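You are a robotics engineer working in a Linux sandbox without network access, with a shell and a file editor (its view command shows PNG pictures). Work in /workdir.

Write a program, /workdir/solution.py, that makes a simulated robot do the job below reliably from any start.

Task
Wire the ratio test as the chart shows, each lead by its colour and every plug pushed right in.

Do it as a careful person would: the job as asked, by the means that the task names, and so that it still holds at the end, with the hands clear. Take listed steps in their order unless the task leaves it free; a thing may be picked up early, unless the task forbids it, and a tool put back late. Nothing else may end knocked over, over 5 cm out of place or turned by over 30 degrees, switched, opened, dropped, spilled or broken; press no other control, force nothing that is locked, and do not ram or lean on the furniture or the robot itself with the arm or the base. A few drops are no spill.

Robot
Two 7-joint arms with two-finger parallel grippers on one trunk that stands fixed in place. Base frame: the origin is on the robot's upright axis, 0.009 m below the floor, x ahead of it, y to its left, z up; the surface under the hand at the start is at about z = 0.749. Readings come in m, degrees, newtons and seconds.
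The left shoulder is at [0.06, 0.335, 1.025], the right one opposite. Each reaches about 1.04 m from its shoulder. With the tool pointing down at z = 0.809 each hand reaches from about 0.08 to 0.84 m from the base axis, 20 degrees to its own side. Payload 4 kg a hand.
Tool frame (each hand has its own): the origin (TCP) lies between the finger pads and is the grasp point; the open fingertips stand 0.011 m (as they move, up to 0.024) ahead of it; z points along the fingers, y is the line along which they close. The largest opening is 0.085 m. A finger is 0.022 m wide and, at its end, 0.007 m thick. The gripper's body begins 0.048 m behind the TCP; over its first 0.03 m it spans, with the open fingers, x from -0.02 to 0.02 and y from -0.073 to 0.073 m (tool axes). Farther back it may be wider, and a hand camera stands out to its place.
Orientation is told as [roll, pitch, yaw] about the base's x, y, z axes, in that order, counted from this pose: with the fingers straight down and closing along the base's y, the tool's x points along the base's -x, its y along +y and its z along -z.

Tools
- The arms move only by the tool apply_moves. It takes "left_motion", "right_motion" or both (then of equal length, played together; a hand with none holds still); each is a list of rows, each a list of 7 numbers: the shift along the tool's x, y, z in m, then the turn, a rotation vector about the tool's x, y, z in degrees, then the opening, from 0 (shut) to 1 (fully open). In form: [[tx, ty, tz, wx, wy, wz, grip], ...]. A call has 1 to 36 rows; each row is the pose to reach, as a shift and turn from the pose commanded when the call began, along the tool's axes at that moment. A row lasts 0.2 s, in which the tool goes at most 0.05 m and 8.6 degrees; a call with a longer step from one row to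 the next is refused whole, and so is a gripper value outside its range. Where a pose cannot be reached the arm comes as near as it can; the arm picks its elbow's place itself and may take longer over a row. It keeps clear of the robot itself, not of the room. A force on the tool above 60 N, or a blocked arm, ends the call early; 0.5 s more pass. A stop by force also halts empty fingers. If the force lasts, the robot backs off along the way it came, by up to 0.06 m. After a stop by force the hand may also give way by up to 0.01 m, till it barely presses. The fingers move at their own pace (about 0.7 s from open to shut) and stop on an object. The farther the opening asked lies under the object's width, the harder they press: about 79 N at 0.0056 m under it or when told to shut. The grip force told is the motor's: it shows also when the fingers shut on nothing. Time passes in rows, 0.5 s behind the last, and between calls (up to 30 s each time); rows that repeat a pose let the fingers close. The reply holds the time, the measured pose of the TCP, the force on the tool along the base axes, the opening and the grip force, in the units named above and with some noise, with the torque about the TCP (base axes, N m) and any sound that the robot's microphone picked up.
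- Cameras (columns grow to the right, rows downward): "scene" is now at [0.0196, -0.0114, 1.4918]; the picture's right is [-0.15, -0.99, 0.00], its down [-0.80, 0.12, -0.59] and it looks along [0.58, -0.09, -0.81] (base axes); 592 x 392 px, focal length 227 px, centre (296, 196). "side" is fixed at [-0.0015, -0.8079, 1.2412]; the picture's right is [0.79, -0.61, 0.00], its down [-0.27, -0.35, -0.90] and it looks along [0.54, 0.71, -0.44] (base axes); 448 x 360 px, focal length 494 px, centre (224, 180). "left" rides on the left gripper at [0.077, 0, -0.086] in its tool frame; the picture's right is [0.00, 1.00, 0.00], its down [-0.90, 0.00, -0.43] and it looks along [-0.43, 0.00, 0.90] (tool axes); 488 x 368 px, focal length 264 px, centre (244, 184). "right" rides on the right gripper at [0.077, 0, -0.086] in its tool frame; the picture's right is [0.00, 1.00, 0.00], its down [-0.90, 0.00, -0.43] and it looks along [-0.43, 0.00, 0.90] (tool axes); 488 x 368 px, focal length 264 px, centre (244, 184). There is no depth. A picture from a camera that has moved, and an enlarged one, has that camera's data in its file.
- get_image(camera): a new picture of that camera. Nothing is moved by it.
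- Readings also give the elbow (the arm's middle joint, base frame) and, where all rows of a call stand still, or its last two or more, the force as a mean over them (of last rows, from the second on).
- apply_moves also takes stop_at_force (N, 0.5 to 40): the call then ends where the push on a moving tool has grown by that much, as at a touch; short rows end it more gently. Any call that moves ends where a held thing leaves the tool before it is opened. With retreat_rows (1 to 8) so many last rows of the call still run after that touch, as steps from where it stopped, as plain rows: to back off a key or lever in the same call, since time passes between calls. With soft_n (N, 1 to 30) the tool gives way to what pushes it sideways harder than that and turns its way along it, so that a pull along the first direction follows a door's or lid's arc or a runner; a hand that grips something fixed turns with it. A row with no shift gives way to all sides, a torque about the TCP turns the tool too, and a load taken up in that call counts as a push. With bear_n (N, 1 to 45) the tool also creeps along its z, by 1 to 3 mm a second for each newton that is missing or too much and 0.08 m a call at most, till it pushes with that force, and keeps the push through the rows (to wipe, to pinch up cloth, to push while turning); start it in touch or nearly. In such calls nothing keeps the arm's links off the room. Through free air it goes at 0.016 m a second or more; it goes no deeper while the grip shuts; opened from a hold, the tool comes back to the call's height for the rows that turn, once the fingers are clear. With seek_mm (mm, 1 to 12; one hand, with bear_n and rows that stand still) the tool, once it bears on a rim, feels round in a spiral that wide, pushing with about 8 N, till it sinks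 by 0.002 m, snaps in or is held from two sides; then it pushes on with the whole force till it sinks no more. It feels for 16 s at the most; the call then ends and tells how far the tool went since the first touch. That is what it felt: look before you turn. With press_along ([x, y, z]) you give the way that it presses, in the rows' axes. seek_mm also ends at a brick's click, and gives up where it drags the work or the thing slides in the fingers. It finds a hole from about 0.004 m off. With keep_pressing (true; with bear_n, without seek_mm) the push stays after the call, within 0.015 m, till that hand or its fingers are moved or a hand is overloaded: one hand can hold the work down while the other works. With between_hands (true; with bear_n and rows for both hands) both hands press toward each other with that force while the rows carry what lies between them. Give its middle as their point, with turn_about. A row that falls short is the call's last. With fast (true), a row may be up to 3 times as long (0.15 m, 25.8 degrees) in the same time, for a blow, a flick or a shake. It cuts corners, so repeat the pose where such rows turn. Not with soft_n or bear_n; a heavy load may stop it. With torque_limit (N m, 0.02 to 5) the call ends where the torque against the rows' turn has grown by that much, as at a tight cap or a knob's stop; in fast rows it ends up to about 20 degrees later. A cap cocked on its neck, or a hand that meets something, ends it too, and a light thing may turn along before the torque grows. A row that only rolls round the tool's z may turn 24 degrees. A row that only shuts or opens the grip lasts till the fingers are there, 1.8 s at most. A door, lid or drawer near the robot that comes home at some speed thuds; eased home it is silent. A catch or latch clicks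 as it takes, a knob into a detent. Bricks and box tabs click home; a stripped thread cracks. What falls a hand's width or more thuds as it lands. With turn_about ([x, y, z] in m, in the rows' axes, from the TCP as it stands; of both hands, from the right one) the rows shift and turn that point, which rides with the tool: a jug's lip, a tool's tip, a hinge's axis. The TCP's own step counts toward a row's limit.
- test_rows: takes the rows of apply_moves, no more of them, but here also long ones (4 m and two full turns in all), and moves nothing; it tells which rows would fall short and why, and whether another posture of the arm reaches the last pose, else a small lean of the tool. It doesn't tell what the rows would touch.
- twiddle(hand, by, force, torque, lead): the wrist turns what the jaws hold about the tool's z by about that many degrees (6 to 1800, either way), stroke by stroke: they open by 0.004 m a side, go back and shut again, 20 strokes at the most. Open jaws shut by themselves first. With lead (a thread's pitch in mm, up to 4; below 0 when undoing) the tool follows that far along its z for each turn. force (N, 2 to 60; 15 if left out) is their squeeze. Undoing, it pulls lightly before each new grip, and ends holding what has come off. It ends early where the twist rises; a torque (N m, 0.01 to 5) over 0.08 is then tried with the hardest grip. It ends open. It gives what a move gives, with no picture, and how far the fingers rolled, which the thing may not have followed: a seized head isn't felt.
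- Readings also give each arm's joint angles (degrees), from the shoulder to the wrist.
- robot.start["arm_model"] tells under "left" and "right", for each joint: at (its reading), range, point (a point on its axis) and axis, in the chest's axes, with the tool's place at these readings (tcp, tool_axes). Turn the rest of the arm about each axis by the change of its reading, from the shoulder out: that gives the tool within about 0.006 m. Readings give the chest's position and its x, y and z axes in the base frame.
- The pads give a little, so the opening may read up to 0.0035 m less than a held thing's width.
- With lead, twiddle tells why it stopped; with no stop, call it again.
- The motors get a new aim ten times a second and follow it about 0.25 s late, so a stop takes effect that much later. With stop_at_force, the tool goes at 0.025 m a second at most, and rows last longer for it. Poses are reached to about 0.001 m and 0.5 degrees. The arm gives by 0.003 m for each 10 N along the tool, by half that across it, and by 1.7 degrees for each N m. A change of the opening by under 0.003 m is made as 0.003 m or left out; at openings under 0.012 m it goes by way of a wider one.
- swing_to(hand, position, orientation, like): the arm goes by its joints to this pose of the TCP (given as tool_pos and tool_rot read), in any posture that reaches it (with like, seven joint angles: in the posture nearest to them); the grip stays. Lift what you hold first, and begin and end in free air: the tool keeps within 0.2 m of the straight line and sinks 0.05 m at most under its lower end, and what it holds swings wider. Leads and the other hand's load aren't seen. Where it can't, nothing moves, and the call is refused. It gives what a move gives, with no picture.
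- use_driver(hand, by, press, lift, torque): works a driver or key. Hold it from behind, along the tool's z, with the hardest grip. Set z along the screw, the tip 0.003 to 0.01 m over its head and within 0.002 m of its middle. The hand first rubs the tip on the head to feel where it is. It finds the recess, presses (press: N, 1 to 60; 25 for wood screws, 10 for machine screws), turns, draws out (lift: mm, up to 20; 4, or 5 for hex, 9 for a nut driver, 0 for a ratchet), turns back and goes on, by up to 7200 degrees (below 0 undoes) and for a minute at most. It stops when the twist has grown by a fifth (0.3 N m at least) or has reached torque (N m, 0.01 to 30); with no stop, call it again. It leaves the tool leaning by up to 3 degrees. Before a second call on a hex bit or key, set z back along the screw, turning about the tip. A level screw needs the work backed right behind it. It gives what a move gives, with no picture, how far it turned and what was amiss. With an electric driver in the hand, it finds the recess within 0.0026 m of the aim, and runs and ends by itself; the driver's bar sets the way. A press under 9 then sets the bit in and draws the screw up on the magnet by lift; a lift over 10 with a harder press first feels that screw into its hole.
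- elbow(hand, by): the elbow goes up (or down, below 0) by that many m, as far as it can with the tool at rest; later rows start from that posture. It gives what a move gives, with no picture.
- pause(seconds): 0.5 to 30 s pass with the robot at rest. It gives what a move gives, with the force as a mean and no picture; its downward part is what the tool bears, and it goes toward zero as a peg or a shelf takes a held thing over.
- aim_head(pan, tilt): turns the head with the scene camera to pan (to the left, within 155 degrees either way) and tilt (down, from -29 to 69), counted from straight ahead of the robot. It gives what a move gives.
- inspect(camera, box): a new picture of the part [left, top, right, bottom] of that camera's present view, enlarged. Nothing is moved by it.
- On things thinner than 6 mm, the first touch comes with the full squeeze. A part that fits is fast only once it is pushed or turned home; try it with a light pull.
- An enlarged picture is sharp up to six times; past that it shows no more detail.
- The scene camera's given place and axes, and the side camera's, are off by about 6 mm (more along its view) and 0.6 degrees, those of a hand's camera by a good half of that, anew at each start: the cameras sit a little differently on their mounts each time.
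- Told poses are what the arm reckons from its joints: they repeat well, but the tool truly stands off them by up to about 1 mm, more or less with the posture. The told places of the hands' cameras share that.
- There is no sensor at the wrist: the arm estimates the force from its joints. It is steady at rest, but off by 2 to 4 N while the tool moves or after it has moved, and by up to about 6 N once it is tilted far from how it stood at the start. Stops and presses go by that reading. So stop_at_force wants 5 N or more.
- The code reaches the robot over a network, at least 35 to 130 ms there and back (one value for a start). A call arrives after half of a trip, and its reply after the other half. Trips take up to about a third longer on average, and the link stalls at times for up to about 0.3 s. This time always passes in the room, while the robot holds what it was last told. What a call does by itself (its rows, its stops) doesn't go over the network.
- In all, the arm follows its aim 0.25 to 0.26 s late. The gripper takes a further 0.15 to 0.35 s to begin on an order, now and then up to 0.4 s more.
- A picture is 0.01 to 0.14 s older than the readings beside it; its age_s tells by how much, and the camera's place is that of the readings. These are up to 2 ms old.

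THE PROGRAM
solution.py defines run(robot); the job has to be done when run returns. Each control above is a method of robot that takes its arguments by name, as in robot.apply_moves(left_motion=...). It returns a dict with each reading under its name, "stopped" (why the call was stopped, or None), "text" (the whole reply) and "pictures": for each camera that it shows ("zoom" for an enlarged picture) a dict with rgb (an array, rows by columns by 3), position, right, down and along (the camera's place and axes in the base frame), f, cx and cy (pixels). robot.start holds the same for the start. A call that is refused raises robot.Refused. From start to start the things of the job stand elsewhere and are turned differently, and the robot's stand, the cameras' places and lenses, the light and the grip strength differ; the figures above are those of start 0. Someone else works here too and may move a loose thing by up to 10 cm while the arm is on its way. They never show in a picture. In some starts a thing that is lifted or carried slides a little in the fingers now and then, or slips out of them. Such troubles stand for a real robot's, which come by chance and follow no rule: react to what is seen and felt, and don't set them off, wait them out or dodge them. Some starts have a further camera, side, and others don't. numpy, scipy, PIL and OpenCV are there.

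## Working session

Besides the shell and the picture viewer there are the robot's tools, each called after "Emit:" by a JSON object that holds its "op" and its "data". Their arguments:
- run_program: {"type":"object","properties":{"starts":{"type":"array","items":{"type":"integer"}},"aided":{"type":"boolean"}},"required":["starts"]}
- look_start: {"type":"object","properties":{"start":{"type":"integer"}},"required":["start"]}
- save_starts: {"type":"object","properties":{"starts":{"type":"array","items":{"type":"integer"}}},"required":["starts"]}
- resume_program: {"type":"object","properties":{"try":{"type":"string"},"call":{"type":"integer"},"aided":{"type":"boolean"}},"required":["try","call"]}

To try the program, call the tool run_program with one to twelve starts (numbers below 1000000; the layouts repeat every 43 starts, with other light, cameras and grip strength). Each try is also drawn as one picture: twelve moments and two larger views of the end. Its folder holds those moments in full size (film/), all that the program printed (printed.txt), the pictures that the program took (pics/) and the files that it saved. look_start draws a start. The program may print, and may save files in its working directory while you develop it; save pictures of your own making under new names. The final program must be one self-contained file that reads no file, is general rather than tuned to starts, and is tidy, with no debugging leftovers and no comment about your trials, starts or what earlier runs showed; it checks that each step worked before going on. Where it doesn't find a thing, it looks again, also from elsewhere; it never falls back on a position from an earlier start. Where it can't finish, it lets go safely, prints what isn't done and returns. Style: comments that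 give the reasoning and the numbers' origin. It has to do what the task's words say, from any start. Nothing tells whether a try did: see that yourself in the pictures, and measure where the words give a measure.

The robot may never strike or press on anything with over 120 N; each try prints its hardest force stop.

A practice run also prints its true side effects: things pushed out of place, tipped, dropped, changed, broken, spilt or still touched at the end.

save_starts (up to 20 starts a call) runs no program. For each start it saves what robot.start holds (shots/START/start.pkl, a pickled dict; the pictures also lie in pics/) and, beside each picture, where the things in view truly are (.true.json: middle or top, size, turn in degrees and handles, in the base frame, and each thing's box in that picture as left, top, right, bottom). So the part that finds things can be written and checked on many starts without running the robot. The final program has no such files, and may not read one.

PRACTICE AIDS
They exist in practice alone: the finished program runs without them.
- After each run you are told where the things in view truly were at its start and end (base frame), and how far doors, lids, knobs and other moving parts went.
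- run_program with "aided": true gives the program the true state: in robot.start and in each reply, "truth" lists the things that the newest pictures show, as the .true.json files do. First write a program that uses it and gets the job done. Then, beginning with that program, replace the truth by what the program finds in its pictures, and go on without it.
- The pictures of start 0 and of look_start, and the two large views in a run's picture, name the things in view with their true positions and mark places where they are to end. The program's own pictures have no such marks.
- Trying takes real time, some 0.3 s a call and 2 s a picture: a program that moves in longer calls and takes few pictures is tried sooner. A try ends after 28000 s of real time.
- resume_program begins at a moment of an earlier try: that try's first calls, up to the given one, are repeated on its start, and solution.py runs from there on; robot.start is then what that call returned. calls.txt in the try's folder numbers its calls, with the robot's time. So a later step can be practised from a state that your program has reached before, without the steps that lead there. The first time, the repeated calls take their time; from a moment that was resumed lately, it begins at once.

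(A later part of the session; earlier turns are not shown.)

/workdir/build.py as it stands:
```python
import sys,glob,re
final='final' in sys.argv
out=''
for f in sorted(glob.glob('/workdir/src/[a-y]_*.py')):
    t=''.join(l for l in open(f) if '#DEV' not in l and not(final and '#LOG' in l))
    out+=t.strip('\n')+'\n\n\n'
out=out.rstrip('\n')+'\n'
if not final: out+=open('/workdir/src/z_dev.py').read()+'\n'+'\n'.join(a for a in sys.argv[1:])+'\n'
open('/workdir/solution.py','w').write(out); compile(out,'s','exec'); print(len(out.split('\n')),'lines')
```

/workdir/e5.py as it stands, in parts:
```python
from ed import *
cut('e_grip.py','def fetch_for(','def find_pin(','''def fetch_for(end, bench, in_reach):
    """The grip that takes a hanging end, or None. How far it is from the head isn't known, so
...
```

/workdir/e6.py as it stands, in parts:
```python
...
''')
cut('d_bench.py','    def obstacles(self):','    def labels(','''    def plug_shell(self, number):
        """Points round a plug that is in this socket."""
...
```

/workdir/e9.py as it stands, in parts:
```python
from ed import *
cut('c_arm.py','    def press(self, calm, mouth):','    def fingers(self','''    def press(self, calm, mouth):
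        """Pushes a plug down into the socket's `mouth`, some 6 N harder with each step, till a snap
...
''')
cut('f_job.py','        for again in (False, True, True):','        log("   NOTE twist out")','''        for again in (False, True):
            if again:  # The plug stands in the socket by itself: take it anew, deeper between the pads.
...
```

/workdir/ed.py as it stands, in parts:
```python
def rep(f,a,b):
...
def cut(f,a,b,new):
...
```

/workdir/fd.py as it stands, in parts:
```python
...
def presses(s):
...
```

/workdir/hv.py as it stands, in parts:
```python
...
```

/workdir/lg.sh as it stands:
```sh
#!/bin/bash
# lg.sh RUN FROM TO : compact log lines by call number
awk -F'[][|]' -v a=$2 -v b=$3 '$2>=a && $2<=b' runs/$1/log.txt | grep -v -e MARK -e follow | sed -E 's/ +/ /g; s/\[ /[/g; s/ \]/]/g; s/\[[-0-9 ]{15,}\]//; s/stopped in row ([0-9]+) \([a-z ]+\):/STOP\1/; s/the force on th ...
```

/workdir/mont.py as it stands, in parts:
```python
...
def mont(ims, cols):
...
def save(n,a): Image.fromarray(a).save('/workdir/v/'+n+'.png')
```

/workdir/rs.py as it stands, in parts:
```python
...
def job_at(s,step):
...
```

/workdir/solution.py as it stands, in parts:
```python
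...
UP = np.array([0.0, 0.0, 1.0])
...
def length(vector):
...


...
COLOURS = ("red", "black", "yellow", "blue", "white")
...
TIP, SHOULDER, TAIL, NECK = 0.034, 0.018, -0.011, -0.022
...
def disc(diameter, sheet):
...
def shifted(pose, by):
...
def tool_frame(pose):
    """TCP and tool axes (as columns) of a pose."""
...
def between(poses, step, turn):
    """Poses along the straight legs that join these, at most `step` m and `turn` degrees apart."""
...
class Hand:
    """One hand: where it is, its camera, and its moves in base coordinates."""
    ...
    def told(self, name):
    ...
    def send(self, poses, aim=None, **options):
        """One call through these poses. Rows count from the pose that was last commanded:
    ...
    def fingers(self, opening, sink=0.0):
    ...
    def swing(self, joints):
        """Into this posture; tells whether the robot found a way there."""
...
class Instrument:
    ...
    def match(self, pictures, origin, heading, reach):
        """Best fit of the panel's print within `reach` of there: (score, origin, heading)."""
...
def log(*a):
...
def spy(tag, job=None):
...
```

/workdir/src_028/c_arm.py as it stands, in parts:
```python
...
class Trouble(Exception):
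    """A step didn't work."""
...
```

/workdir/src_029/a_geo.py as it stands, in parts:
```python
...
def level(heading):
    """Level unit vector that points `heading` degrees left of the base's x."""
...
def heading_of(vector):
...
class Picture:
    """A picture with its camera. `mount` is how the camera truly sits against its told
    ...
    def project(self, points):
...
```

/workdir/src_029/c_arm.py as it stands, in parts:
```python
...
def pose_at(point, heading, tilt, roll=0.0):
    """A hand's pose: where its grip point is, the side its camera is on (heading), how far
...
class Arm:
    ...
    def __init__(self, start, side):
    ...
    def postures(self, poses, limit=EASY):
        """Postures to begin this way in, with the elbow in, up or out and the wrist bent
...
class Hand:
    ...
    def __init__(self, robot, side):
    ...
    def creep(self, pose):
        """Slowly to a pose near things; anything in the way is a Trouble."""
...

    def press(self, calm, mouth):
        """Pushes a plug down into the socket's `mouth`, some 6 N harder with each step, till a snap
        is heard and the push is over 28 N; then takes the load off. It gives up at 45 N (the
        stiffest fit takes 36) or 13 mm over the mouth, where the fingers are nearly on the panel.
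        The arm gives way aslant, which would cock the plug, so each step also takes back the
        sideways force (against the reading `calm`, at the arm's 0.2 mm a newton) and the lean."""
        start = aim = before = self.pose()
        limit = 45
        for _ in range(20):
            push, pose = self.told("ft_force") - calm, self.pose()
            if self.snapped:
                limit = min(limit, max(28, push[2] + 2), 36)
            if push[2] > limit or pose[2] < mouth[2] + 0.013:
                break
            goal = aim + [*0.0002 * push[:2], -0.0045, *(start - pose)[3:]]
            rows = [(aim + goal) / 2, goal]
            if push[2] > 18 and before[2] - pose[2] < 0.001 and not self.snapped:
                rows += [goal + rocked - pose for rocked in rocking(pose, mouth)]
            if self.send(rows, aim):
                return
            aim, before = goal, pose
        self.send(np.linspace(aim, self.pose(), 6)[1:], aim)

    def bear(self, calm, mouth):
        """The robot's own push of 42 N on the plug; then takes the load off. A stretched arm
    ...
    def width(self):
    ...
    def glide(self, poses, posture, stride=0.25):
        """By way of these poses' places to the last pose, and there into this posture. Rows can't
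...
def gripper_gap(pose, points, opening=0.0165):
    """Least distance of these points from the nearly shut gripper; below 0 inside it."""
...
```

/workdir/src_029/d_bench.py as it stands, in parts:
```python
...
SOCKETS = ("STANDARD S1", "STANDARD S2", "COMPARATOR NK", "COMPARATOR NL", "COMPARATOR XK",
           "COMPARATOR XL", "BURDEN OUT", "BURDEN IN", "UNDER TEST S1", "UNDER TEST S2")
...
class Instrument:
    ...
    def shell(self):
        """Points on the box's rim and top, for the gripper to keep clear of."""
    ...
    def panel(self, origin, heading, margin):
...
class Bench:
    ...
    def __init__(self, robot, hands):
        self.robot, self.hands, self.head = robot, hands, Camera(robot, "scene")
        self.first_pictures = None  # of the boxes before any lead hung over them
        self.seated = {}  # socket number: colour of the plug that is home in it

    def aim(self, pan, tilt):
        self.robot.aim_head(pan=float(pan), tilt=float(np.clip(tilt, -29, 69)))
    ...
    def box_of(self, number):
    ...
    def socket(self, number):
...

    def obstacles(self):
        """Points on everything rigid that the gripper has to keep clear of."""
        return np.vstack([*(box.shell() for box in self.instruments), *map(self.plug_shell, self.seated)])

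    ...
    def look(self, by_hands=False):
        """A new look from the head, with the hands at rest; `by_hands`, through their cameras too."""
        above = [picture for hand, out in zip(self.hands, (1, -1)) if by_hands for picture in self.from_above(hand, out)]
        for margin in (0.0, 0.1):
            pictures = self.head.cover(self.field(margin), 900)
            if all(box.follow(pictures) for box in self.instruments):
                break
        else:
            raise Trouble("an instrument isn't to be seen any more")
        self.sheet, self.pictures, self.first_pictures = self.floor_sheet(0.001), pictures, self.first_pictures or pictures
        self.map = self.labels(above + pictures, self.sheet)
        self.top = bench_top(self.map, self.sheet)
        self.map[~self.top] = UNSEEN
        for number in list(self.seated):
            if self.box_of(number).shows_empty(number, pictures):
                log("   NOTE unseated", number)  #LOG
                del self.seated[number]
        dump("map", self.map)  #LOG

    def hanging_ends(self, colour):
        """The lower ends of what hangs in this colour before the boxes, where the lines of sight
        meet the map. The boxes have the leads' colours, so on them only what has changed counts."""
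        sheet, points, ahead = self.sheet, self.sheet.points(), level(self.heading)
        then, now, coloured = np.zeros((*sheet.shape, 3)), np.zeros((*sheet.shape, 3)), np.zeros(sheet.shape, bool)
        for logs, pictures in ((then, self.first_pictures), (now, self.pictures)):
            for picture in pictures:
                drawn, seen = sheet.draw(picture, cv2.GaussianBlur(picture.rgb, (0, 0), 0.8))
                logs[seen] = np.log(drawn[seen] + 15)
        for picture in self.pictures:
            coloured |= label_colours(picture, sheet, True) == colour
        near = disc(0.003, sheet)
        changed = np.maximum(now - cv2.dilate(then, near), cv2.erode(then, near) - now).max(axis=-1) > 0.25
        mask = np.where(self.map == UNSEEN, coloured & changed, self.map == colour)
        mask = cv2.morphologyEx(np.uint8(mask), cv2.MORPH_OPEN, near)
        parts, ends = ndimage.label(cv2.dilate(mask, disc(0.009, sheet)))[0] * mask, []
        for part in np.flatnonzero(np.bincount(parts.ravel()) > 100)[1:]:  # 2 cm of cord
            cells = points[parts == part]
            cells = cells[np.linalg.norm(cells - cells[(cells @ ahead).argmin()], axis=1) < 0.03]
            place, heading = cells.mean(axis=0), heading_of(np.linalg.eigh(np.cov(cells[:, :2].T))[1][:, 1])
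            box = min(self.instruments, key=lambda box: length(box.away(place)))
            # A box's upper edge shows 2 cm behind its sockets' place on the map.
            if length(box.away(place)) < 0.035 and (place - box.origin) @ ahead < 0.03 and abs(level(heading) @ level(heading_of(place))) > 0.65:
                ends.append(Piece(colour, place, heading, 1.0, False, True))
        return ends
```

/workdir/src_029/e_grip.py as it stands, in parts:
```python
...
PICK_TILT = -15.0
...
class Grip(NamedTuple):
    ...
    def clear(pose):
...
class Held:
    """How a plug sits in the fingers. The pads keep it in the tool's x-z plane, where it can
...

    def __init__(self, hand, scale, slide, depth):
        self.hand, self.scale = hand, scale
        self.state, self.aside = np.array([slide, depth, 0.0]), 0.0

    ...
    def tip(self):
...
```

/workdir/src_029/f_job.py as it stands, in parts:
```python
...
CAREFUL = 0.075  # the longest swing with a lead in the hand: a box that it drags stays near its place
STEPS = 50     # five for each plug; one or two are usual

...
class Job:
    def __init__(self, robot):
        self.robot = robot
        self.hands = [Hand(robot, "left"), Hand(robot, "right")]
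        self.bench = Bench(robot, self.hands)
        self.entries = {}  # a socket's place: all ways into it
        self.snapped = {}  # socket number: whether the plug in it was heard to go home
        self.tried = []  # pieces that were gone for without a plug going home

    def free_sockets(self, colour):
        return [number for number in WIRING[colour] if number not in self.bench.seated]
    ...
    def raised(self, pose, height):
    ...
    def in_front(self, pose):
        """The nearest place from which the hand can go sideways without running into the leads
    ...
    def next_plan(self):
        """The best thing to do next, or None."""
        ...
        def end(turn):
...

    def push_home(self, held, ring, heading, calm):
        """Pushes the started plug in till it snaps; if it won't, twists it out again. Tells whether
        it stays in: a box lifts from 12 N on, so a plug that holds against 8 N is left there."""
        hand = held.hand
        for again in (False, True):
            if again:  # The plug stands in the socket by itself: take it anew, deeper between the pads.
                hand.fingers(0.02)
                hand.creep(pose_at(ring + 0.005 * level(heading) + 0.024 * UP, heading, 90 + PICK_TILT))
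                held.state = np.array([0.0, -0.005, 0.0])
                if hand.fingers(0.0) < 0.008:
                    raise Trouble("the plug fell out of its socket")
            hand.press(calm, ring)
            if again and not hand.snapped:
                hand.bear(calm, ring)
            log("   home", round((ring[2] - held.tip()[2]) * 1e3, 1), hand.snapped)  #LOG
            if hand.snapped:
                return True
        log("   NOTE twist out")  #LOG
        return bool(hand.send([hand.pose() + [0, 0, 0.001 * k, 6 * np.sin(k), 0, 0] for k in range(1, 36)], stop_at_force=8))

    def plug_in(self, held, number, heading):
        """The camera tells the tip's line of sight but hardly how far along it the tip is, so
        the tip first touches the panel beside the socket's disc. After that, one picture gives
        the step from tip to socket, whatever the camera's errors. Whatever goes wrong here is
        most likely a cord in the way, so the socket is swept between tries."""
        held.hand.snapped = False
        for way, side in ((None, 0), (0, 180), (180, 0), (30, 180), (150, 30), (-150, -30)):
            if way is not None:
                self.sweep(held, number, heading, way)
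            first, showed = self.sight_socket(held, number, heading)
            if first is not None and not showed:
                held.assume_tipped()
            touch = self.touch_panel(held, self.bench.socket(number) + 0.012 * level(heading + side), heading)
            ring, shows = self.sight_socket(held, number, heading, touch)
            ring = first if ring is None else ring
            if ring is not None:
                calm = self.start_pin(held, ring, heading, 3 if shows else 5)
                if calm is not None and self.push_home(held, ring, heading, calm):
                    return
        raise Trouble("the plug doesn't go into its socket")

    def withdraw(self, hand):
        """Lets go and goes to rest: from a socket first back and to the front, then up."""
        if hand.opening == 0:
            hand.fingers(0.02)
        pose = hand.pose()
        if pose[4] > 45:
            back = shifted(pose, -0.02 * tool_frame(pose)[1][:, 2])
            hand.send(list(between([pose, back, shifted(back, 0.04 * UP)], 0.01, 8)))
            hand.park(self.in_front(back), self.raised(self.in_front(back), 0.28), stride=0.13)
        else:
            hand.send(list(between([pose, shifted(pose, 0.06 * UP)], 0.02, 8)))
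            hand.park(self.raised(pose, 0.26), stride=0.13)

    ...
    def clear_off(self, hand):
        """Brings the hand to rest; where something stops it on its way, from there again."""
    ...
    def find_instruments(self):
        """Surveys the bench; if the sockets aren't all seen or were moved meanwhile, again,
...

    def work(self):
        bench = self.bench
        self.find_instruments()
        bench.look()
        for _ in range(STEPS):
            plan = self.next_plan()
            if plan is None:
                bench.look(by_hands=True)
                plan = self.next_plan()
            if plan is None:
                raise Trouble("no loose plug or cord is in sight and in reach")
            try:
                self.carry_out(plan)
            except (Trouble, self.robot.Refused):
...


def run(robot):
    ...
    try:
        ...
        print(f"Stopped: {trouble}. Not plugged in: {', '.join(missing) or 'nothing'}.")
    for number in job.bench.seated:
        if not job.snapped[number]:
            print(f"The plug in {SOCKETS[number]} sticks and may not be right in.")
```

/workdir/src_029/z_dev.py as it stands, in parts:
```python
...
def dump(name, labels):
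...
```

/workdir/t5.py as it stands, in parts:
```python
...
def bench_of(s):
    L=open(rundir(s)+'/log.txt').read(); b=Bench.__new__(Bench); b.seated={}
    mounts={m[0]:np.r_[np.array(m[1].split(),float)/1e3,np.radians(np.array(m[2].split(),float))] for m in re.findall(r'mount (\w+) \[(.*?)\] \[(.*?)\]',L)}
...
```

View /workdir/v/a.png

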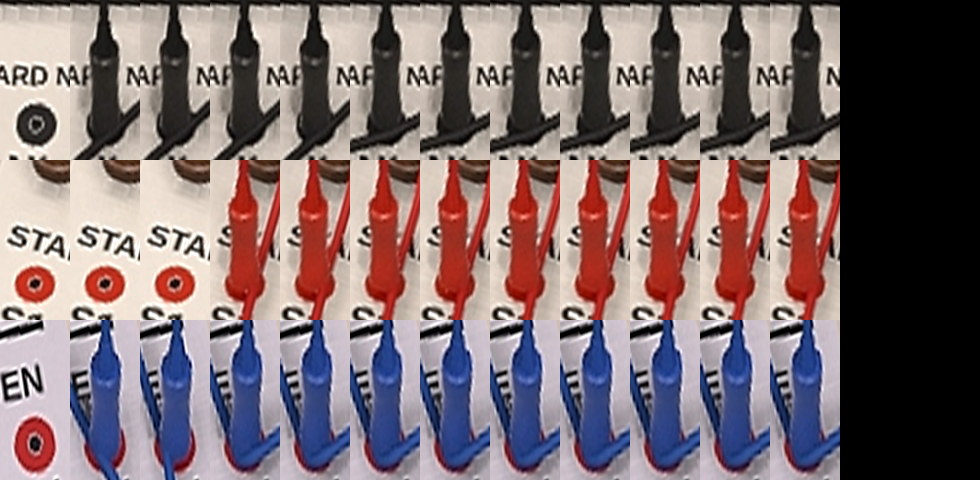

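```bash
cd /workdir && ./lg.sh 029_start43 337 374 110 | grep -e swing -e "mv l 8" -e "mv l 4" | sed -E 's/ off [0-9.]+//' ; python3 sm.py 029_start51:2:3 | cut -c1-100; ./lg.sh 029_start51 190 245 110 | grep -e swing | sed -E 's/.*swing . \[(\S+ \S+ \S+).* F (\[.*\]).*/\1 \2/' | tr '\n' ';'; python3 hv.py 2 029_start43:53,60
```

```text
[338|54] swing l [0.52 0.13 0.87 297.2 -0. 7.8]  F [0.6 0.7 -0.8] 0.0116 452.1
[339|54] swing l [0.53 0.12 0.91 309.01 13.3 9.83]  F [1.9 -1.2 -2.2] 0.0116 453.4
[340|54] swing l [0.59 0.11 0.91 327.14 31.78 8.35]  F [-0.5 -0.5 -1.1] 0.0116 455.4
[341|54] swing l [0.61 0.11 0.91 332.56 37.94 7.04]  F [2. 0. -0.6] 0.0116 456.6
[342|54] swing l [0.68 0.09 0.91 344.6 55.81 2.93]  F [1.9 -1.4 0.1] 0.0116 458.8
[343|54] swing l [0.73 0.07 0.91 352.79 74.8 0.1]  F [0.5 -2.4 0.8] 0.0116 461.0
[346|55] mv l 4 [0.745 0.067 0.869 -7.266 78.185 0.] err [0.3 0.5 -0.4 -0. -0.2 0.] F [1.1 -1.1 2.4] 0.0116  4
[351|56] mv l 4 [0.732 0.068 0.863 -7.266 77.839 0.] err [-0.3 0.3 -0.9 -0.4 -0.1 0.1] F [2. -1.3 0.6] 0.0116 
[362|56] mv l 4 [0.734 0.068 0.844 -7.188 78.701 -0.118] err [0. -0. 0.1 0. 0.1 -0.] F [1.9 -2.1 0.4] 0.0204  
[364|56] swing l [0.6 0.11 0.91 -8.67 54.28 -6.3]  F [1.8 -1. 0.8] 0.0204 490.6
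[365|56] swing l [0.59 0.11 1.03 -14.98 52.92 -8.99]  F [2. -1.6 -0.5] 0.0204 492.7
[366|56] swing l [0.55 0.23 1.04 -9.95 41.34 -5.64]  F [1.8 -0.8 0.7] 0.0204 494.7
[367|56] swing l [0.5 0.35 1.04 -1.6 30.04 -2.94]  F [0. -0.8 0.9] 0.0204 496.5
[368|56] swing l [0.46 0.47 1.04 7.89 19.8 -1.13]  F [1.3 0.2 -0.3] 0.0204 498.2
[369|56] swing l [0.41 0.59 1.05 17.68 11.8 -0.1]  F [2.1 0.5 -0.9] 0.0204 500.2
[370|56] swing l [0.4 0.62 1.05 19.98 10.2 -0.1]  F [1.2 0.7 -1.7] 0.0204 501.1
== 029_start51 11
2 197|37 blue 9 r -20.0 [0.31 -0.11] [1 -15 0.] 38 n[1 -1] 0 0.75 t-0.5/118 h[-1,2,-2] @0.5 h[0,2,-2
0.36 0.32 1.03 [-1. -1.9 -2.5];0.38 0.42 1.04 [-1.6 -1.2 -0.3];0.39 0.52 1.04 [-1.1 -0.4 -0.3];0.4 0.62 1.05 [-1.2 -0.6 -0.7];0.35 -0.41 1.02 [0.4 -2.3 0.7];0.31 -0.2 0.99 [-2.6 -2.1 -0.3];0.29 -0.11 0.98 [0.2 -4.1 -0.3];0.28 -0.11 0.83 [-1.2 -0.5 -0.2];0.31 -0.11 0.86 [-1.3 0.3 -1.7];0.31 -0.11 0.9 [-0.6 -1.6 -2.5];0.33 -0.16 0.9 [-2.1 2.2 -0.1];0.34 -0.22 0.9 [-2.3 1.8 -0.6];0.36 -0.27 0.9 [-1.6 1.7 -1.4];0.39 -0.34 0.9 [-0.2 5. -2.];0.47 -0.34 0.9 [-1.9 0.7 -2.1];0.52 -0.34 0.9 [-2.9 4. -1.9];0.45 -0.35 0.89 [-1.5 0. -0.1];0.38 -0.35 0.9 [-0.8 0.5 -0.8];0.38 -0.35 1.02 [-1.5 -2.3 -1.7];0.39 -0.47 1.03 [-1. 0.4 -0.8];0.4 -0.59 1.05 [-0.4 -0.2 -1.1];0.4 -0.62 1.05 [-2.3 -1.3 0.5];
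```

View /workdir/v/a.png

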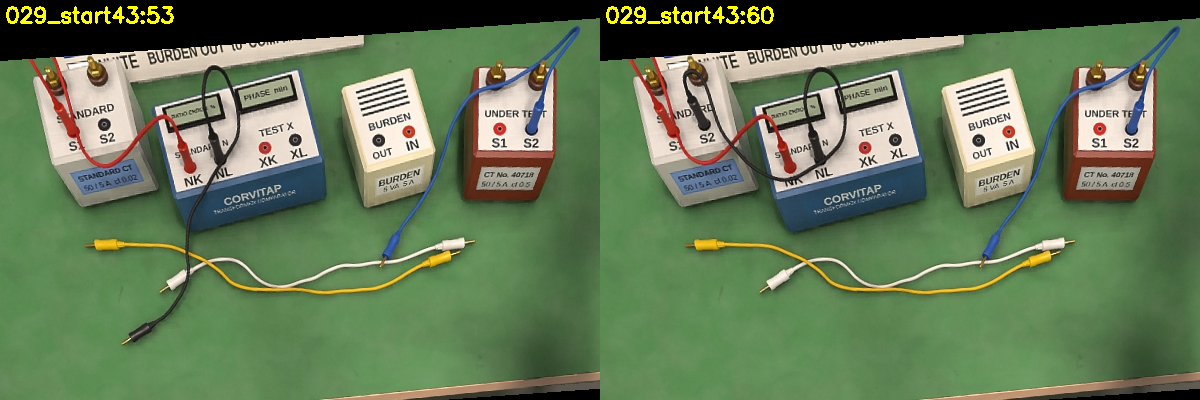

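```bash
cd /workdir && sed -n '254,256p' runs/029_start43/calls.txt | cut -c1-150; python3 - <<'E'
import re,subprocess
L=open('runs/029_start43/log.txt').read().split('\n')
J=[[int(v) for v in re.findall(r'\[([^\[\]|]*)\]',l)[1].split()] for l in L if ' swing l' in l and 254<int(re.match(r'\[(\d+)',l)[1])<262]
subprocess.run(['python3','build.py'])
open('solution.py','a').write(f'''
def run(robot):
    pics={{}}
    for c in ("scene","left","right"): pics.update(robot.get_image(camera=c)["pictures"])
    robot.start={{**robot.start,**robot.pause(seconds=0.5),"pictures":pics}}
    h=Hand(robot,"left"); h.opening=0
    def T(tag):
        t=[x for c in ("left","scene") for x in robot.get_image(camera=c)["truth"] if x["name"]=="red plug" and x["centre"][0]>.7]
        print(tag,t and (t[0]["centre"],t[0]["size"]),h.told("ft_force"))
    T("home"); h.fingers(0.02); T("open")
    pose=h.pose(); back=shifted(pose,-0.02*tool_frame(pose)[1][:,2])
    h.send(list(between([pose, back, shifted(back, 0.04 * UP)], 0.01, 8))); T("up")
    for j in {J[:3]}: h.swing(np.radians(j)); T("sw")
''')
E
```

```text
254 341.4 s apply_moves
255 343.8 s swing_to
256 345.7 s swing_to
1891 lines
```

Emit:
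{"op": "resume_program", "data": {"try": "029_start43", "call": 252, "aided": true}}

```text
start 43: the program ran to its end; ended at 349 s after 21 calls; force stops 0; side effects: none; picture: runs/030_start43/film.png
truly, at the start (base frame, m): red lead middle [0.46, -0.194, 0.752]; red plug middle [0.543, 0.014, 0.755], turned 150.0 degrees; red plug middle [0.398, -0.41, 0.755], turned -19.0 degrees; black lead middle [0.417, -0.045, 0.751]; black plug middle [0.528, 0.144, 0.755], turned -27.0 degrees; black plug middle [0.369, -0.253, 0.755], turned -165.0 degrees; yellow lead middle [0.533, -0.073, 0.752]; yellow plug middle [0.651, 0.135, 0.755], turned 162.0 degrees; yellow plug middle [0.469, -0.302, 0.755], turned -3.0 degrees; blue lead middle [0.466, -0.111, 0.76]; blue plug middle [0.542, 0.097, 0.754], turned 161.0 degrees; blue plug middle [0.398, -0.324, 0.754], turned -16.0 degrees; white lead middle [0.524, -0.127, 0.751]; white plug middle [0.57, 0.058, 0.755], turned 2.0 degrees; white plug middle [0.483, -0.326, 0.755], turned 169.0 degrees; burden box middle [0.627, -0.276, 0.782], turned -94.0 degrees
truly, at the end (base frame, m): red lead middle [0.73, 0.076, 0.859]; red plug middle [0.74, 0.108, 0.839], turned -27.0 degrees; red plug middle [0.655, -0.016, 0.827], turned -168.0 degrees; black lead middle [0.621, -0.021, 0.821]; black plug middle [0.52, 0.133, 0.755], turned -167.0 degrees; black plug middle [0.652, -0.055, 0.828], turned 158.0 degrees; yellow lead middle [0.533, -0.073, 0.752]; yellow plug middle [0.651, 0.135, 0.755], turned 162.0 degrees; yellow plug middle [0.47, -0.302, 0.755], turned -3.0 degrees; blue lead middle [0.478, -0.119, 0.758]; blue plug middle [0.542, 0.096, 0.754], turned 169.0 degrees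; blue plug middle [0.397, -0.329, 0.754], turned -26.0 degrees; white lead middle [0.524, -0.127, 0.751]; white plug middle [0.57, 0.058, 0.755], turned 0.0 degrees; white plug middle [0.483, -0.326, 0.755], turned 168.0 degrees; transformer under test middle [0.572, -0.427, 0.798], turned -111.0 degrees
home ([0.741, 0.108, 0.838], [0.012, 0.012, 0.056]) [-1.  -1.6  3.1]
open ([0.74, 0.108, 0.839], [0.012, 0.012, 0.056]) [ 1.1 -2.3  1.1]
up ([0.74, 0.108, 0.839], [0.012, 0.012, 0.056]) [ 2.6 -1.2  0.1]
sw ([0.74, 0.108, 0.839], [0.012, 0.012, 0.056]) [ 1.8 -0.5 -0.1]
sw ([0.74, 0.108, 0.839], [0.012, 0.012, 0.056]) [ 2.3 -1.1  0.8]
sw ([0.74, 0.108, 0.839], [0.012, 0.012, 0.056]) [ 1.4 -0.3  0. ]
```

```bash
cd /workdir && python3 build.py && python3 - <<'E'
from fd import *
A=[];B=[];U=[]
for d in sorted(glob.glob('runs/02[01589]_start*')):
    try: R=presses(d[5:])
    except Exception as e: continue
    for pl,h,d0,o,p0,e in R:
        k=[i for i,x in enumerate(o) if x[2]]
        if not k or k[0]==0: continue
        k=k[0]; end=o[-1]
        f=lambda x:(end[0]-x[0])-0.03*(end[1][2]-x[1][2])
        A.append(f(o[k-1])); B.append(f(o[k])); U.append((end[0]-e[0],e[1][2]))
print(len(A),'least gap without snap',np.sort(A)[:14].round(1),'\nlargest gap with snap',np.sort(B)[-10:].round(1)); print('unload rise, force',np.percentile(U,[1,10,50,90,99],axis=0).round(1).T)
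E
```

```text
1891 lines
314 least gap without snap [-0.2  0.3  0.4  0.7  0.7  0.8  0.9  1.   1.1  1.1  1.2  1.2  1.3  1.3] 
largest gap with snap [1.6 1.6 1.7 1.9 2.1 2.2 2.4 2.9 3.4 5.9]
unload rise, force [[-1.  -0.6 -0.   0.5  0.8]
 [-4.3 -2.   1.5  5.9  7.9]]
```

```bash
cd /workdir && cat > t22.py <<'E'
from t5 import *
builtins.log=lambda *a:None
def strips(s,b,P,I,n):
    out=[]
    for i in I:
        j=i; im=None
        while P[j]['camera']=='scene' and j>i-4:
            pic=Picture(P[j],b.mounts['scene']); c=b.socket(n); side=level(heading_of(c)-90)
            z,y=np.mgrid[0.05:-0.014:161j,-0.014:0.014:71j]; px=np.float32(pic.project(c+z[...,None]*UP+y[...,None]*side)); j-=1
            if px.min()>0 and (px.max((0,1))<pic.rgb.shape[1::-1]).all(): im=cv2.remap(pic.rgb,px,None,cv2.INTER_CUBIC); break
        out.append(im)
    return out
ims=[];own=[];oth=[]
for d in sorted(glob.glob('runs/02[589]_start*')):
    s=d[5:]; b=bench_of(s); P=pics(s); I=[]; col=[]; seat={}
    for l in open(d+'/log.txt'):
        if 'follow (0, 1)' in l: I.append(int(re.search(r'\|(\d+)',l)[1])); col.append(None)
        m=re.search(r'plan (\w+) (\w+)',l)
        if m: c,n=m[1],m[2]; col[-1]=c
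        if re.search(r'home \S+ True',l): seat[int(n)]=(c,len(I))
    for n,(c,k) in seat.items():
        S=strips(s,b,P,I,n)
        for j in range(k+1,len(I)):
            if S[j] is None or S[j-1] is None: continue
            r=cv2.matchTemplate(S[j][5:100,10:61],S[j-1][25:80,18:53],cv2.TM_CCOEFF_NORMED); v,u=np.unravel_index(r.argmax(),r.shape); rise=(20-v)*.4
            (own if col[j-1]==c else oth).append(rise)
            if rise>1.3: print(s[:3],s[9:],n,c[:3],col[j-1] and col[j-1][:3],'%.1f %.2f'%(rise,r.max()),end='; '); ims.append(np.hstack([S[j-1],S[j]]))
for a in (own,oth): print('\n',len(a),dict(zip(*[x.tolist() for x in np.unique(np.round(np.clip(a,-2,2),1),return_counts=True)])))
save('a',mont(ims,7))
E
python3 t22.py
```

```text
025 14 5 whi bla 6.8 0.44; 025 14 4 yel bla 1.6 0.75; 025 14 2 red bla 7.6 0.62; 025 14 2 red bla 2.4 0.84; 025 14 2 red bla 6.4 0.64; 025 16 5 whi whi 2.8 0.59; 028 14 5 whi blu 7.6 0.25; 028 29 6 whi blu 7.6 0.46; 029 26 7 blu yel 1.6 0.56; 029 43 3 bla bla 3.2 0.97; 029 49 0 red bla 8.0 0.61; 029 49 5 whi yel 3.6 0.47; 029 50 5 whi blu 8.0 0.31; 029 50 5 whi blu 8.0 0.46; 029 51 7 blu blu 1.6 0.92; 
 234 {-2.0: 1, -1.2: 3, -0.8: 9, -0.4: 42, 0.0: 144, 0.4: 29, 0.8: 2, 1.2: 1, 1.6: 1, 2.0: 2}

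 1656 {-2.0: 7, -1.6: 3, -1.2: 3, -0.8: 4, -0.4: 42, 0.0: 1545, 0.4: 35, 0.8: 5, 1.6: 2, 2.0: 10}
```

View /workdir/v/a.png

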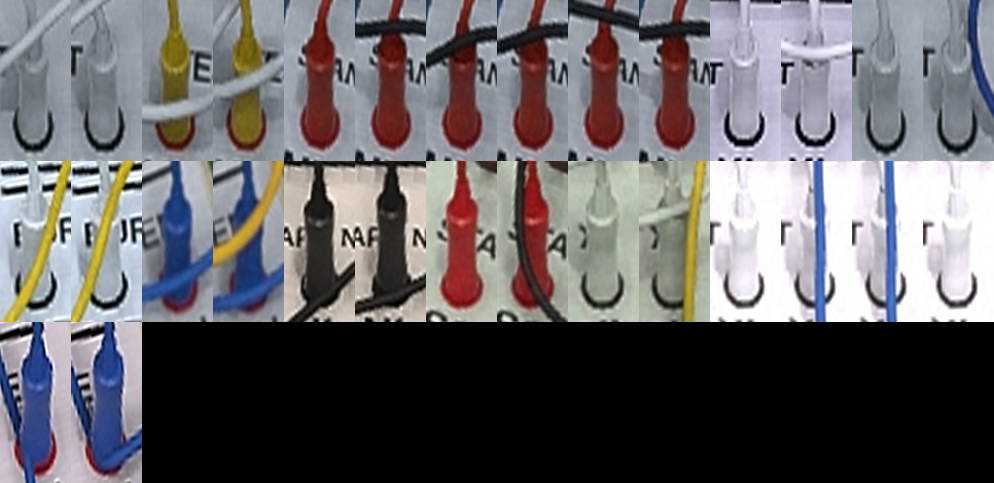

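```bash
cd /workdir && python3 - <<'E'
from ed import *
rep('d_bench.py','''        self.seated = {}  # socket number: colour of the plug that is home in it
''','''        self.seated = {}  # socket number: colour of the plug that is home in it
        self.portraits = {}  # socket number: how its plug looked just after it was pushed home
''')
rep('d_bench.py','''                del self.seated[number]
        dump("map", self.map)  #LOG
''','''                del self.seated[number]
        self.portraits = {number: self.portraits.get(number, self.portrait(number, 0.0)) for number in self.seated}
        dump("map", self.map)  #LOG

    def portrait(self, number, margin):
        """The upper end of this socket's plug in the last look, drawn upright at 0.2 mm a cell."""
        socket, more = self.socket(number), round(margin / 0.0002)
        up, aside = 0.0002 * np.mgrid[100 - more:190 + more, -30 - more:31 + more][..., None]
        points = socket + up * UP + aside * level(heading_of(socket) + 90)

        def inside(picture):
            pixels = picture.project(points)
            return min(pixels.min(), (picture.rgb.shape[1::-1] - pixels).min())
        picture = max(self.pictures, key=inside)
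        return cv2.remap(picture.rgb, np.float32(picture.project(points)), None, cv2.INTER_CUBIC)

    def doubtful(self):
        """The sockets whose plugs no longer show just where they were when they went home. A cord
        that is drawn about can work its plug up, and from about 1.5 mm on the snap is undone."""
        numbers = []
        for number, before in self.portraits.items():
            likeness = cv2.matchTemplate(self.portrait(number, 0.003), before, cv2.TM_CCOEFF_NORMED)
            rise = 0.0002 * likeness.max(axis=1).argmax() - 0.003
            log("   rise", number, round(rise * 1e3, 1), likeness.max().round(2))  #LOG
            if rise > 0.0007 or likeness.max() < 0.75:
                numbers.append(number)
        return numbers
''')
E
cat > t23.py <<'E'
from t5 import *
O=[]; builtins.log=lambda *a:O.append(a)
for d in sorted(glob.glob('runs/02[589]_start*')):
    s=d[5:]; b=bench_of(s); P=pics(s); I=[]; seat={}; b.portraits={}
    for l in open(d+'/log.txt'):
        if 'follow (0, 1)' in l: I.append(int(re.search(r'\|(\d+)',l)[1]))
        m=re.search(r'plan (\w+) (\w+)',l)
        if m: c,n=m[1],m[2]
        if re.search(r'home \S+ True',l): seat[int(n)]=len(I)
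    def at(i):
        b.pictures=[]; j=i
        while P[j]['camera']=='scene' and j>i-4: b.pictures.append(Picture(P[j],b.mounts['scene'])); j-=1
    for n,k in seat.items(): at(I[k]); b.portraits[n]=b.portrait(n,0)
    at(I[-1]); O.clear(); D=b.doubtful(); print(s[1:3]+':'+s[9:],*['%d(%.1f %.2f)'%o[1:] for o in O if o[1] in D],end=' | ')
E
python3 t23.py
```

```text
25:14 4(2.0 0.80) 7(1.4 0.78) | 25:16 5(2.8 0.52) | 25:18 7(0.8 0.85) | 25:20 6(1.0 0.86) 5(-0.6 0.27) 0(-3.0 0.62) | 25:21 5(1.0 0.84) 4(0.0 0.70) | 25:22 | 25:23 5(3.0 0.46) | 25:9 2(0.8 0.96) | 28:14 | 28:20 6(0.4 0.68) 0(1.0 0.98) | 28:22 6(-3.0 0.07) 8(1.8 0.47) 7(0.8 0.91) | 28:24 | 28:25 | 28:26 | 28:27 6(0.0 0.57) | 28:28 3(0.0 0.69) | 28:29 5(1.2 0.84) 6(0.4 0.29) | 29:26 7(3.0 0.54) 9(0.8 0.99) 2(0.8 0.96) 5(1.8 0.56) 6(-1.4 0.15) | 29:43 3(3.0 0.98) | 29:44 6(1.0 0.19) 8(-0.8 0.56) | 29:45 7(-0.2 0.61) 4(0.8 0.71) | 29:46 7(-1.0 0.68) 3(0.8 0.99) | 29:47 5(1.2 0.85) | 29:48 5(1.0 0.79) | 29:49 2(1.0 0.98) 0(3.0 0.43) 7(-0.4 0.57) 5(3.0 0.62) | 29:50 0(0.8 0.99) | 29:51 7(1.6 0.95) | 
```

```bash
cd /workdir && python3 - <<'E'
from ed import *
rep('c_arm.py','''    def press(self, calm, mouth):
        """Pushes a plug down into the socket's `mouth`, some 6 N harder with each step, till a snap
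        is heard and the push is over 28 N; then takes the load off. It gives up at 45 N (the
        stiffest fit takes 36) or 13 mm over the mouth, where the fingers are nearly on the panel.
        The arm gives way aslant, which would cock the plug, so each step also takes back the
        sideways force (against the reading `calm`, at the arm's 0.2 mm a newton) and the lean."""
        start = aim = before = self.pose()
        limit = 45
''','''    def press(self, calm, mouth, limit=45):
        """Pushes a plug down into the socket's `mouth`, some 6 N harder with each step, till a snap
        is heard and the push is over 28 N. It gives up at the limit (the stiffest fit takes 36 N)
        or 13 mm over the mouth, where the fingers are nearly on the panel. The arm gives way
        aslant, which would cock the plug, so each step also takes back the sideways force
        (against the reading `calm`, at the arm's 0.2 mm a newton) and the lean. About 5 N of the
        push stay on, so that the fingers don't lift the plug as they open."""
        start = aim = before = self.pose()
''')
rep('c_arm.py','''        self.send(np.linspace(aim, self.pose(), 6)[1:], aim)''','''        self.send(np.linspace(aim, shifted(self.pose(), -0.004 * UP), 6)[1:], aim)''')
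rep('d_bench.py','''    def obstacles(self):
        """Points on everything rigid that the gripper has to keep clear of."""
        return np.vstack([*(box.shell() for box in self.instruments), *map(self.plug_shell, self.seated)])''','''    def obstacles(self, but=None):
        """Points on everything rigid that the gripper has to keep clear of, `but` that socket's plug."""
        return np.vstack([*(box.shell() for box in self.instruments), *map(self.plug_shell, set(self.seated) - {but})])''')
rep('f_job.py','''    def withdraw(self, hand):''','''    def ways_back(self, number):
        """Ways to take hold of the plug in this socket again: (cost, hand, the poses by which
        it comes down before the plug and goes in, its posture at the first)."""
        bench, obstacles = self.bench, self.bench.obstacles(but=number)
        for turn, tilt in itertools.product(range(-36, 37, 12), (50, 62, 75)):
            heading = bench.box_of(number).heading + turn
            pose = pose_at(bench.socket(number) + 0.002 * level(heading) + 0.021 * UP, heading, tilt)
            back = shifted(pose, -0.025 * tool_frame(pose)[1][:, 2])
            way = [shifted(back, 0.04 * UP), back, pose]
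            if gripper_gap(pose, obstacles, 0.02) > 0.002:
                for hand in self.hands:
                    for strain, posture, _ in hand.arm.postures(way, 1.0):
                        yield 2 * strain ** 2 + abs(turn) / 50 + (75 - tilt) / 200, hand, way, posture

    def press_again(self, number, hand, way, posture):
        front = self.in_front(way[0])
        hand.fingers(0.02)
        hand.glide([self.raised(front, 0.28), front, way[0]], posture, 0.13)
        hand.send(list(between([hand.pose(), *way[1:]], 0.004, 8)), stop_at_force=7)
        calm, hand.snapped, top = hand.told("ft_force"), False, hand.pose()[2]
        if length((hand.pose() - way[-1])[:3]) > 0.004 or hand.fingers(0.0) < 0.008:
            raise Trouble("the fingers don't get round the plug")
        hand.press(calm, self.bench.socket(number), 33)
        log("   NOTE again", round((top - hand.pose()[2]) * 1e3, 1), hand.snapped, hand.width())  #LOG
        self.snapped[number] |= hand.snapped
        del self.bench.portraits[number]

    def withdraw(self, hand):''')
cut('f_job.py','''    def work(self):''','''def run(robot):''','''    def attempt(self, hand, action, *arguments):
        """One step of one hand. Whether it works or not, the look after it shows what is left to do."""
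        try:
            action(*arguments)
        except (Trouble, self.robot.Refused):
            import sys; log("TROUBLE", sys.exc_info()[1])  #LOG
            pass
        self.clear_off(hand)
        self.bench.look()

    def wire(self):
        """One step toward the next plug."""
        plan = self.next_plan()
        if plan is None:
            self.bench.look(by_hands=True)
            plan = self.next_plan()
        if plan is None:
            raise Trouble("no loose plug or cord is in sight and in reach")
        self.attempt(plan.hand, self.carry_out, plan)

    def make_sure(self):
        """Pushes one plug home again that may have risen, each time by another way; tells
        whether there was one."""
        for number in self.bench.doubtful():
            ways = sorted(self.ways_back(number), key=lambda way: way[0])[self.pressed.count(number):3]
            if ways:
                _, hand, way, posture = ways[0]
                log("  plan", COLOURS[self.bench.seated[number]], number, "P" + hand.side[0], round(ways[0][0], 1), way[-1][3:5].round())  #LOG
                self.pressed.append(number)
                self.attempt(hand, self.press_again, number, hand, way, posture)
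                return True
        return False

    def work(self):
        self.find_instruments()
        self.bench.look()
        for _ in range(STEPS):
            if len(self.bench.seated) < len(SOCKETS):
                self.wire()
            elif not self.make_sure():
                print("steps", _, "again", self.pressed)  #LOG
                return
        raise Trouble("too many steps went wrong")


''')
rep('f_job.py','''        self.tried = []  # pieces that were gone for without a plug going home
''','''        self.tried = []  # pieces that were gone for without a plug going home
        self.pressed = []  # sockets that were gone back to
''')
rep('f_job.py','''    for number in job.bench.seated:
        if not job.snapped[number]:
            print(f"The plug in {SOCKETS[number]} sticks and may not be right in.")''','''    for number in {*job.bench.doubtful(), *(number for number in job.bench.seated if not job.snapped[number])}:
        print(f"The plug in {SOCKETS[number]} may not be right in.")''')
rep('f_job.py','''        calm, hand.snapped, top = hand.told("ft_force"), False, hand.pose()[2]
''','''        calm, hand.snapped = hand.told("ft_force"), False
        top = hand.pose()[2]  #LOG
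''')
E
tail -14 src/f_job.py | head -4; python3 - <<'E'
from rs import *
for s in ('028_start14','029_start26','029_start43','029_start51'):
    job=job_at(s,-1); print(s,[(len(w),round(min([x[0] for x in w],default=9),1)) for n in range(10) for w in [list(job.ways_back(n))]])
E
python3 build.py; cat >> solution.py <<'E'
def run(robot):
    pics={}
    for c in ("scene","left","right"): pics.update(robot.get_image(camera=c)["pictures"])
    robot.start={**robot.start,"pictures":pics}
    h=Hand(robot,"left"); h.opening=0
    def T(tag):
        t=[x for c in ("left","scene") for x in robot.get_image(camera=c)["truth"] if x["name"]=="red plug" and x["centre"][0]>.7]
        print(tag,t and (t[0]["centre"]),h.told("ft_force"),h.pose().round(4))
    T("load"); aim=h.pose()-[.0071,-.0003,.0299,.2,3.7,-.6]
    h.send(np.linspace(aim, shifted(h.pose(), -0.004 * UP), 6)[1:], aim)
    T("home"); h.fingers(0.02); T("open")
    pose=h.pose(); back=shifted(pose,-0.02*tool_frame(pose)[1][:,2])
    h.send(list(between([pose, back, shifted(back, 0.04 * UP)], 0.01, 8))); T("up")
E
```

```text
                print("steps", _, "again", self.pressed)  #LOG
                return
        raise Trouble("too many steps went wrong")

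1966 linesTraceback (most recent call last):
  File "<stdin>", line 3, in <module>
  File "/workdir/rs.py", line 24, in job_at
    b.head.cover=lambda *a:[Picture(b.P[j],b.mounts['scene']) for j in I]; b.look()
                                                                           ~~~~~~^^
  File "/workdir/src/d_bench.py", line 293, in look
    self.portraits = {number: self.portraits.get(number, self.portrait(number, 0.0)) for number in self.seated}
                              ^^^^^^^^^^^^^^
AttributeError: 'Bench' object has no attribute 'portraits'. Did you mean: 'portrait'?
```

Emit:
{"op": "resume_program", "data": {"try": "029_start43", "call": 251, "aided": true}}

```text
start 43: the program ran to its end; ended at 343 s after 14 calls; force stops 0; side effects: none; picture: runs/031_start43/film.png
truly, at the start (base frame, m): red lead middle [0.46, -0.194, 0.752]; red plug middle [0.543, 0.014, 0.755], turned 150.0 degrees; red plug middle [0.398, -0.41, 0.755], turned -19.0 degrees; black lead middle [0.417, -0.045, 0.751]; black plug middle [0.528, 0.144, 0.755], turned -27.0 degrees; black plug middle [0.369, -0.253, 0.755], turned -165.0 degrees; yellow lead middle [0.533, -0.073, 0.752]; yellow plug middle [0.651, 0.135, 0.755], turned 162.0 degrees; yellow plug middle [0.469, -0.302, 0.755], turned -3.0 degrees; blue lead middle [0.466, -0.111, 0.76]; blue plug middle [0.542, 0.097, 0.754], turned 161.0 degrees; blue plug middle [0.398, -0.324, 0.754], turned -16.0 degrees; white lead middle [0.524, -0.127, 0.751]; white plug middle [0.57, 0.058, 0.755], turned 2.0 degrees; white plug middle [0.483, -0.326, 0.755], turned 169.0 degrees; burden box middle [0.627, -0.276, 0.782], turned -94.0 degrees
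truly, at the end (base frame, m): red lead middle [0.73, 0.076, 0.859]; red plug middle [0.74, 0.108, 0.84], turned -27.0 degrees; red plug middle [0.655, -0.016, 0.827], turned -168.0 degrees; black lead middle [0.621, -0.021, 0.821]; black plug middle [0.52, 0.133, 0.755], turned -167.0 degrees; black plug middle [0.652, -0.055, 0.828], turned 158.0 degrees; yellow lead middle [0.533, -0.073, 0.752]; yellow plug middle [0.651, 0.135, 0.755], turned 162.0 degrees; yellow plug middle [0.47, -0.302, 0.755], turned -3.0 degrees; blue lead middle [0.478, -0.119, 0.758]; blue plug middle [0.542, 0.096, 0.754], turned 169.0 degrees; blue plug middle [0.397, -0.329, 0.754], turned -26.0 degrees; white lead middle [0.524, -0.127, 0.751]; white plug middle [0.57, 0.058, 0.755], turned 0.0 degrees; white plug middle [0.483, -0.326, 0.755], turned 168.0 degrees; standard transformer middle [0.762, 0.085, 0.798], turned -97.0 degrees
load [0.741, 0.108, 0.837] [-3.5  1.8 34.7] [ 0.7418  0.1077  0.8436 -7.5062 69.7     0.0347]
home [0.741, 0.108, 0.837] [-2.8 -0.8  7.3] [ 0.7417  0.1078  0.8437 -7.4631 69.801  -0.2072]
open [0.74, 0.108, 0.84] [ 2.  -2.3  0.4] [ 0.7418  0.1079  0.8447 -7.3409 70.2028 -0.3387]
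up [0.74, 0.108, 0.84] [ 2.1 -1.1  0. ] [ 0.7241  0.11    0.8862 -7.4498 69.6018 -0.2788]
```

```bash
cd /workdir && sed -i 's/b.seated={}$/b.seated={}; b.portraits={}/' t5.py && ls runs/031_start43/pics | grep png | tr '\n' ' '; python3 - <<'E'
from dv import *
F=sorted(glob.glob('runs/031_start43/pics/*left.png'))[-3:-1]
save('a',np.hstack([cv2.resize(cv2.imread(f)[130:330,164:324,::-1],None,fx=2.5,fy=2.5,interpolation=cv2.INTER_CUBIC) for f in F]))
E
python3 - <<'E'
from rs import *
for s in ('028_start14','029_start26','029_start43','029_start51'):
    job=job_at(s,-1); print(s,[(len(w),round(float(min([x[0] for x in w],default=9)),1)) for n in range(10) for w in [list(job.ways_back(n))]])
E
```

```text
289_scene.png 290_left.png 291_right.png 292_left.png 293_scene.png 295_left.png 296_scene.png 298_left.png 299_scene.png 301_left.png 302_scene.png 028_start14 [(23, 0.5), (23, 0.5), (4, 0.6), (16, 0.7), (8, 0.5), (24, 0.3), (37, 0.3), (48, 0.0), (43, 0.3), (62, 0.4)]
029_start26 [(9, 0.6), (13, 0.8), (3, 1.1), (18, 0.7), (14, 0.8), (13, 1.1), (13, 1.0), (5, 1.3), (27, 0.7), (17, 0.5)]
029_start43 [(155, 0.0), (164, 0.0), (104, 0.0), (105, 0.0), (103, 0.0), (111, 0.0), (81, 0.4), (81, 0.6), (75, 0.6), (81, 0.6)]
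029_start51 [(27, 0.8), (28, 1.0), (30, 0.5), (29, 0.7), (31, 0.5), (30, 0.4), (17, 0.5), (16, 0.6), (33, 0.7), (38, 0.7)]
```

View /workdir/v/a.png

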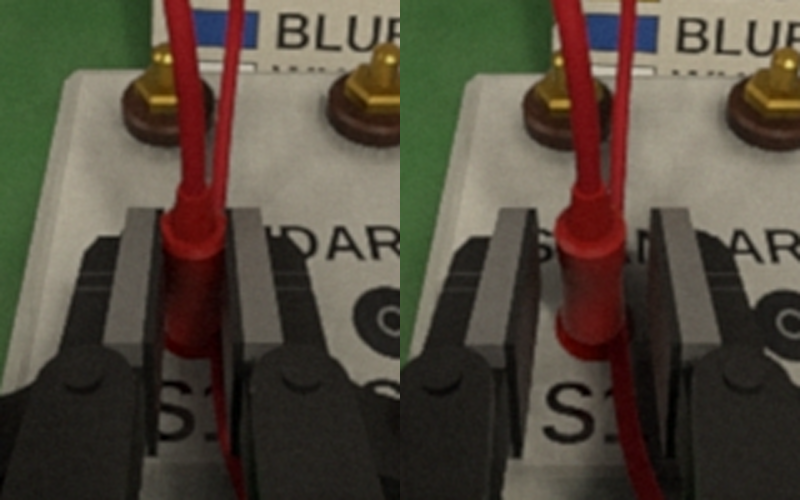

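```bash
cd /workdir && python3 - <<'E'
from ed import *
rep('c_arm.py','''        (against the reading `calm`, at the arm's 0.2 mm a newton) and the lean. About 5 N of the
        push stay on, so that the fingers don't lift the plug as they open."""''','''        (against the reading `calm`, at the arm's 0.2 mm a newton) and the lean. In the end it
        takes the load off."""''')
rep('c_arm.py','shifted(self.pose(), -0.004 * UP), 6)','self.pose(), 6)')
rep('e_grip.py','''    def __init__(self, hand, scale, slide, depth):
        self.hand, self.scale = hand, scale
        self.state, self.aside = np.array([slide, depth, 0.0]), 0.0''','''    def __init__(self, hand, scale, slide, depth, turn=0.0):
        self.hand, self.scale = hand, scale
        self.state, self.aside = np.array([slide, depth, turn]), 0.0''')
cut('f_job.py','''    def push_home(self''','''            if way is not None:
                self.sweep''','''    def was_home(self, hand, mouth):
        """Shuts the open fingers on a plug in its socket and pushes; tells whether it didn't give."""
        calm, hand.snapped = hand.told("ft_force"), False
        if hand.fingers(0.0) < 0.008:
            raise Trouble("the plug fell out of its socket")
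        top = hand.pose()[2]
        hand.press(calm, mouth, 20)
        log("   NOTE gave", round((top - hand.pose()[2]) * 1e3, 1), "snap" * hand.snapped)  #LOG
        return not hand.snapped and top - hand.pose()[2] < 0.0015

    def unplug(self, hand):
        """Twists the held plug out; tells whether it came. A box lifts from 12 N on, so a plug
        that holds against 8 N is left in."""
        log("   NOTE twist out")  #LOG
        return not hand.send([hand.pose() + [0, 0, 0.001 * k, 6 * np.sin(k), 0, 0] for k in range(1, 36)], stop_at_force=8)

    def push_home(self, held, ring, heading, calm):
        """Pushes the started plug in till it snaps, lets go and feels whether it has stayed there:
        a cord that is pinched under its body pushes it up again. Tells whether it is home."""
        hand, held.hand.snapped = held.hand, False
        hand.press(calm, ring)
        if not hand.snapped:  # The plug stands in the socket by itself: take it anew, deeper between the pads.
            hand.fingers(0.02)
            hand.creep(pose_at(ring + 0.005 * level(heading) + 0.024 * UP, heading, 90 + PICK_TILT))
            held.state = np.array([0.0, -0.005, 0.0])
            self.was_home(hand, ring)
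            hand.bear(calm, ring)
        log("   home", round((ring[2] - held.tip()[2]) * 1e3, 1), hand.snapped)  #LOG
        if not hand.snapped:
            return False
        hand.fingers(0.02)
        spy("open", hand)  #LOG
        return self.was_home(hand, ring)

    def plug_in(self, held, number, heading, sweeps=SWEEPS):
        """The camera tells the tip's line of sight but hardly how far along it the tip is, so
        the tip first touches the panel beside the socket's disc. After that, one picture gives
        the step from tip to socket, whatever the camera's errors. Whatever goes wrong here is
        most likely a cord in the way, so the socket is swept between tries. Tells whether the
        plug is surely home, and not just stuck."""
        for way, side in sweeps:
''')
rep('f_job.py','''                if calm is not None and self.push_home(held, ring, heading, calm):
                    return
''','''                if calm is not None:
                    home = self.push_home(held, ring, heading, calm)
                    if home or not self.unplug(held.hand):
                        return home
''')
rep('f_job.py','''STEPS = 50 ''','''# Tries at a socket, in degrees from straight back: which way it is swept first, and where the pin feels the panel.
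SWEEPS = ((None, 0), (0, 180), (-90, 180), (90, 180), (180, 0), (30, 180), (150, 30), (-150, -30))
STEPS = 50 ''')
E
python3 rs.py 029_start43:2; cat >> solution.py <<'E'
def work(job):
    job.find_instruments(); h=job.hands[0]; h.opening=0.02; b=job.bench; robot=job.robot
    def T(tag,_=None):
        t=[x for c in ("left","scene") for x in robot.get_image(camera=c)["truth"] if x["name"]=="red plug" and x["centre"][0]>.7]
        print(tag,t and (t[0]["centre"]),h.told("ft_force"))
    global spy; spy=T
    log("  plan red 0 l 0 [0]")
    print(job.was_home(h,b.socket(0))); held=Held(h,b.scale,h.pose()[2]-b.socket(0)[2]-SHOULDER*b.scale,0,5.); print(job.unplug(h)); T("out")
    print(job.plug_in(held,0,-7,SWEEPS[1:])); job.clear_off(h)
Job.work=work
E
```

```text
1984 lines
/workdir/runs/029_start43 call 206 277.7 {3: 1, 2: 0}
```

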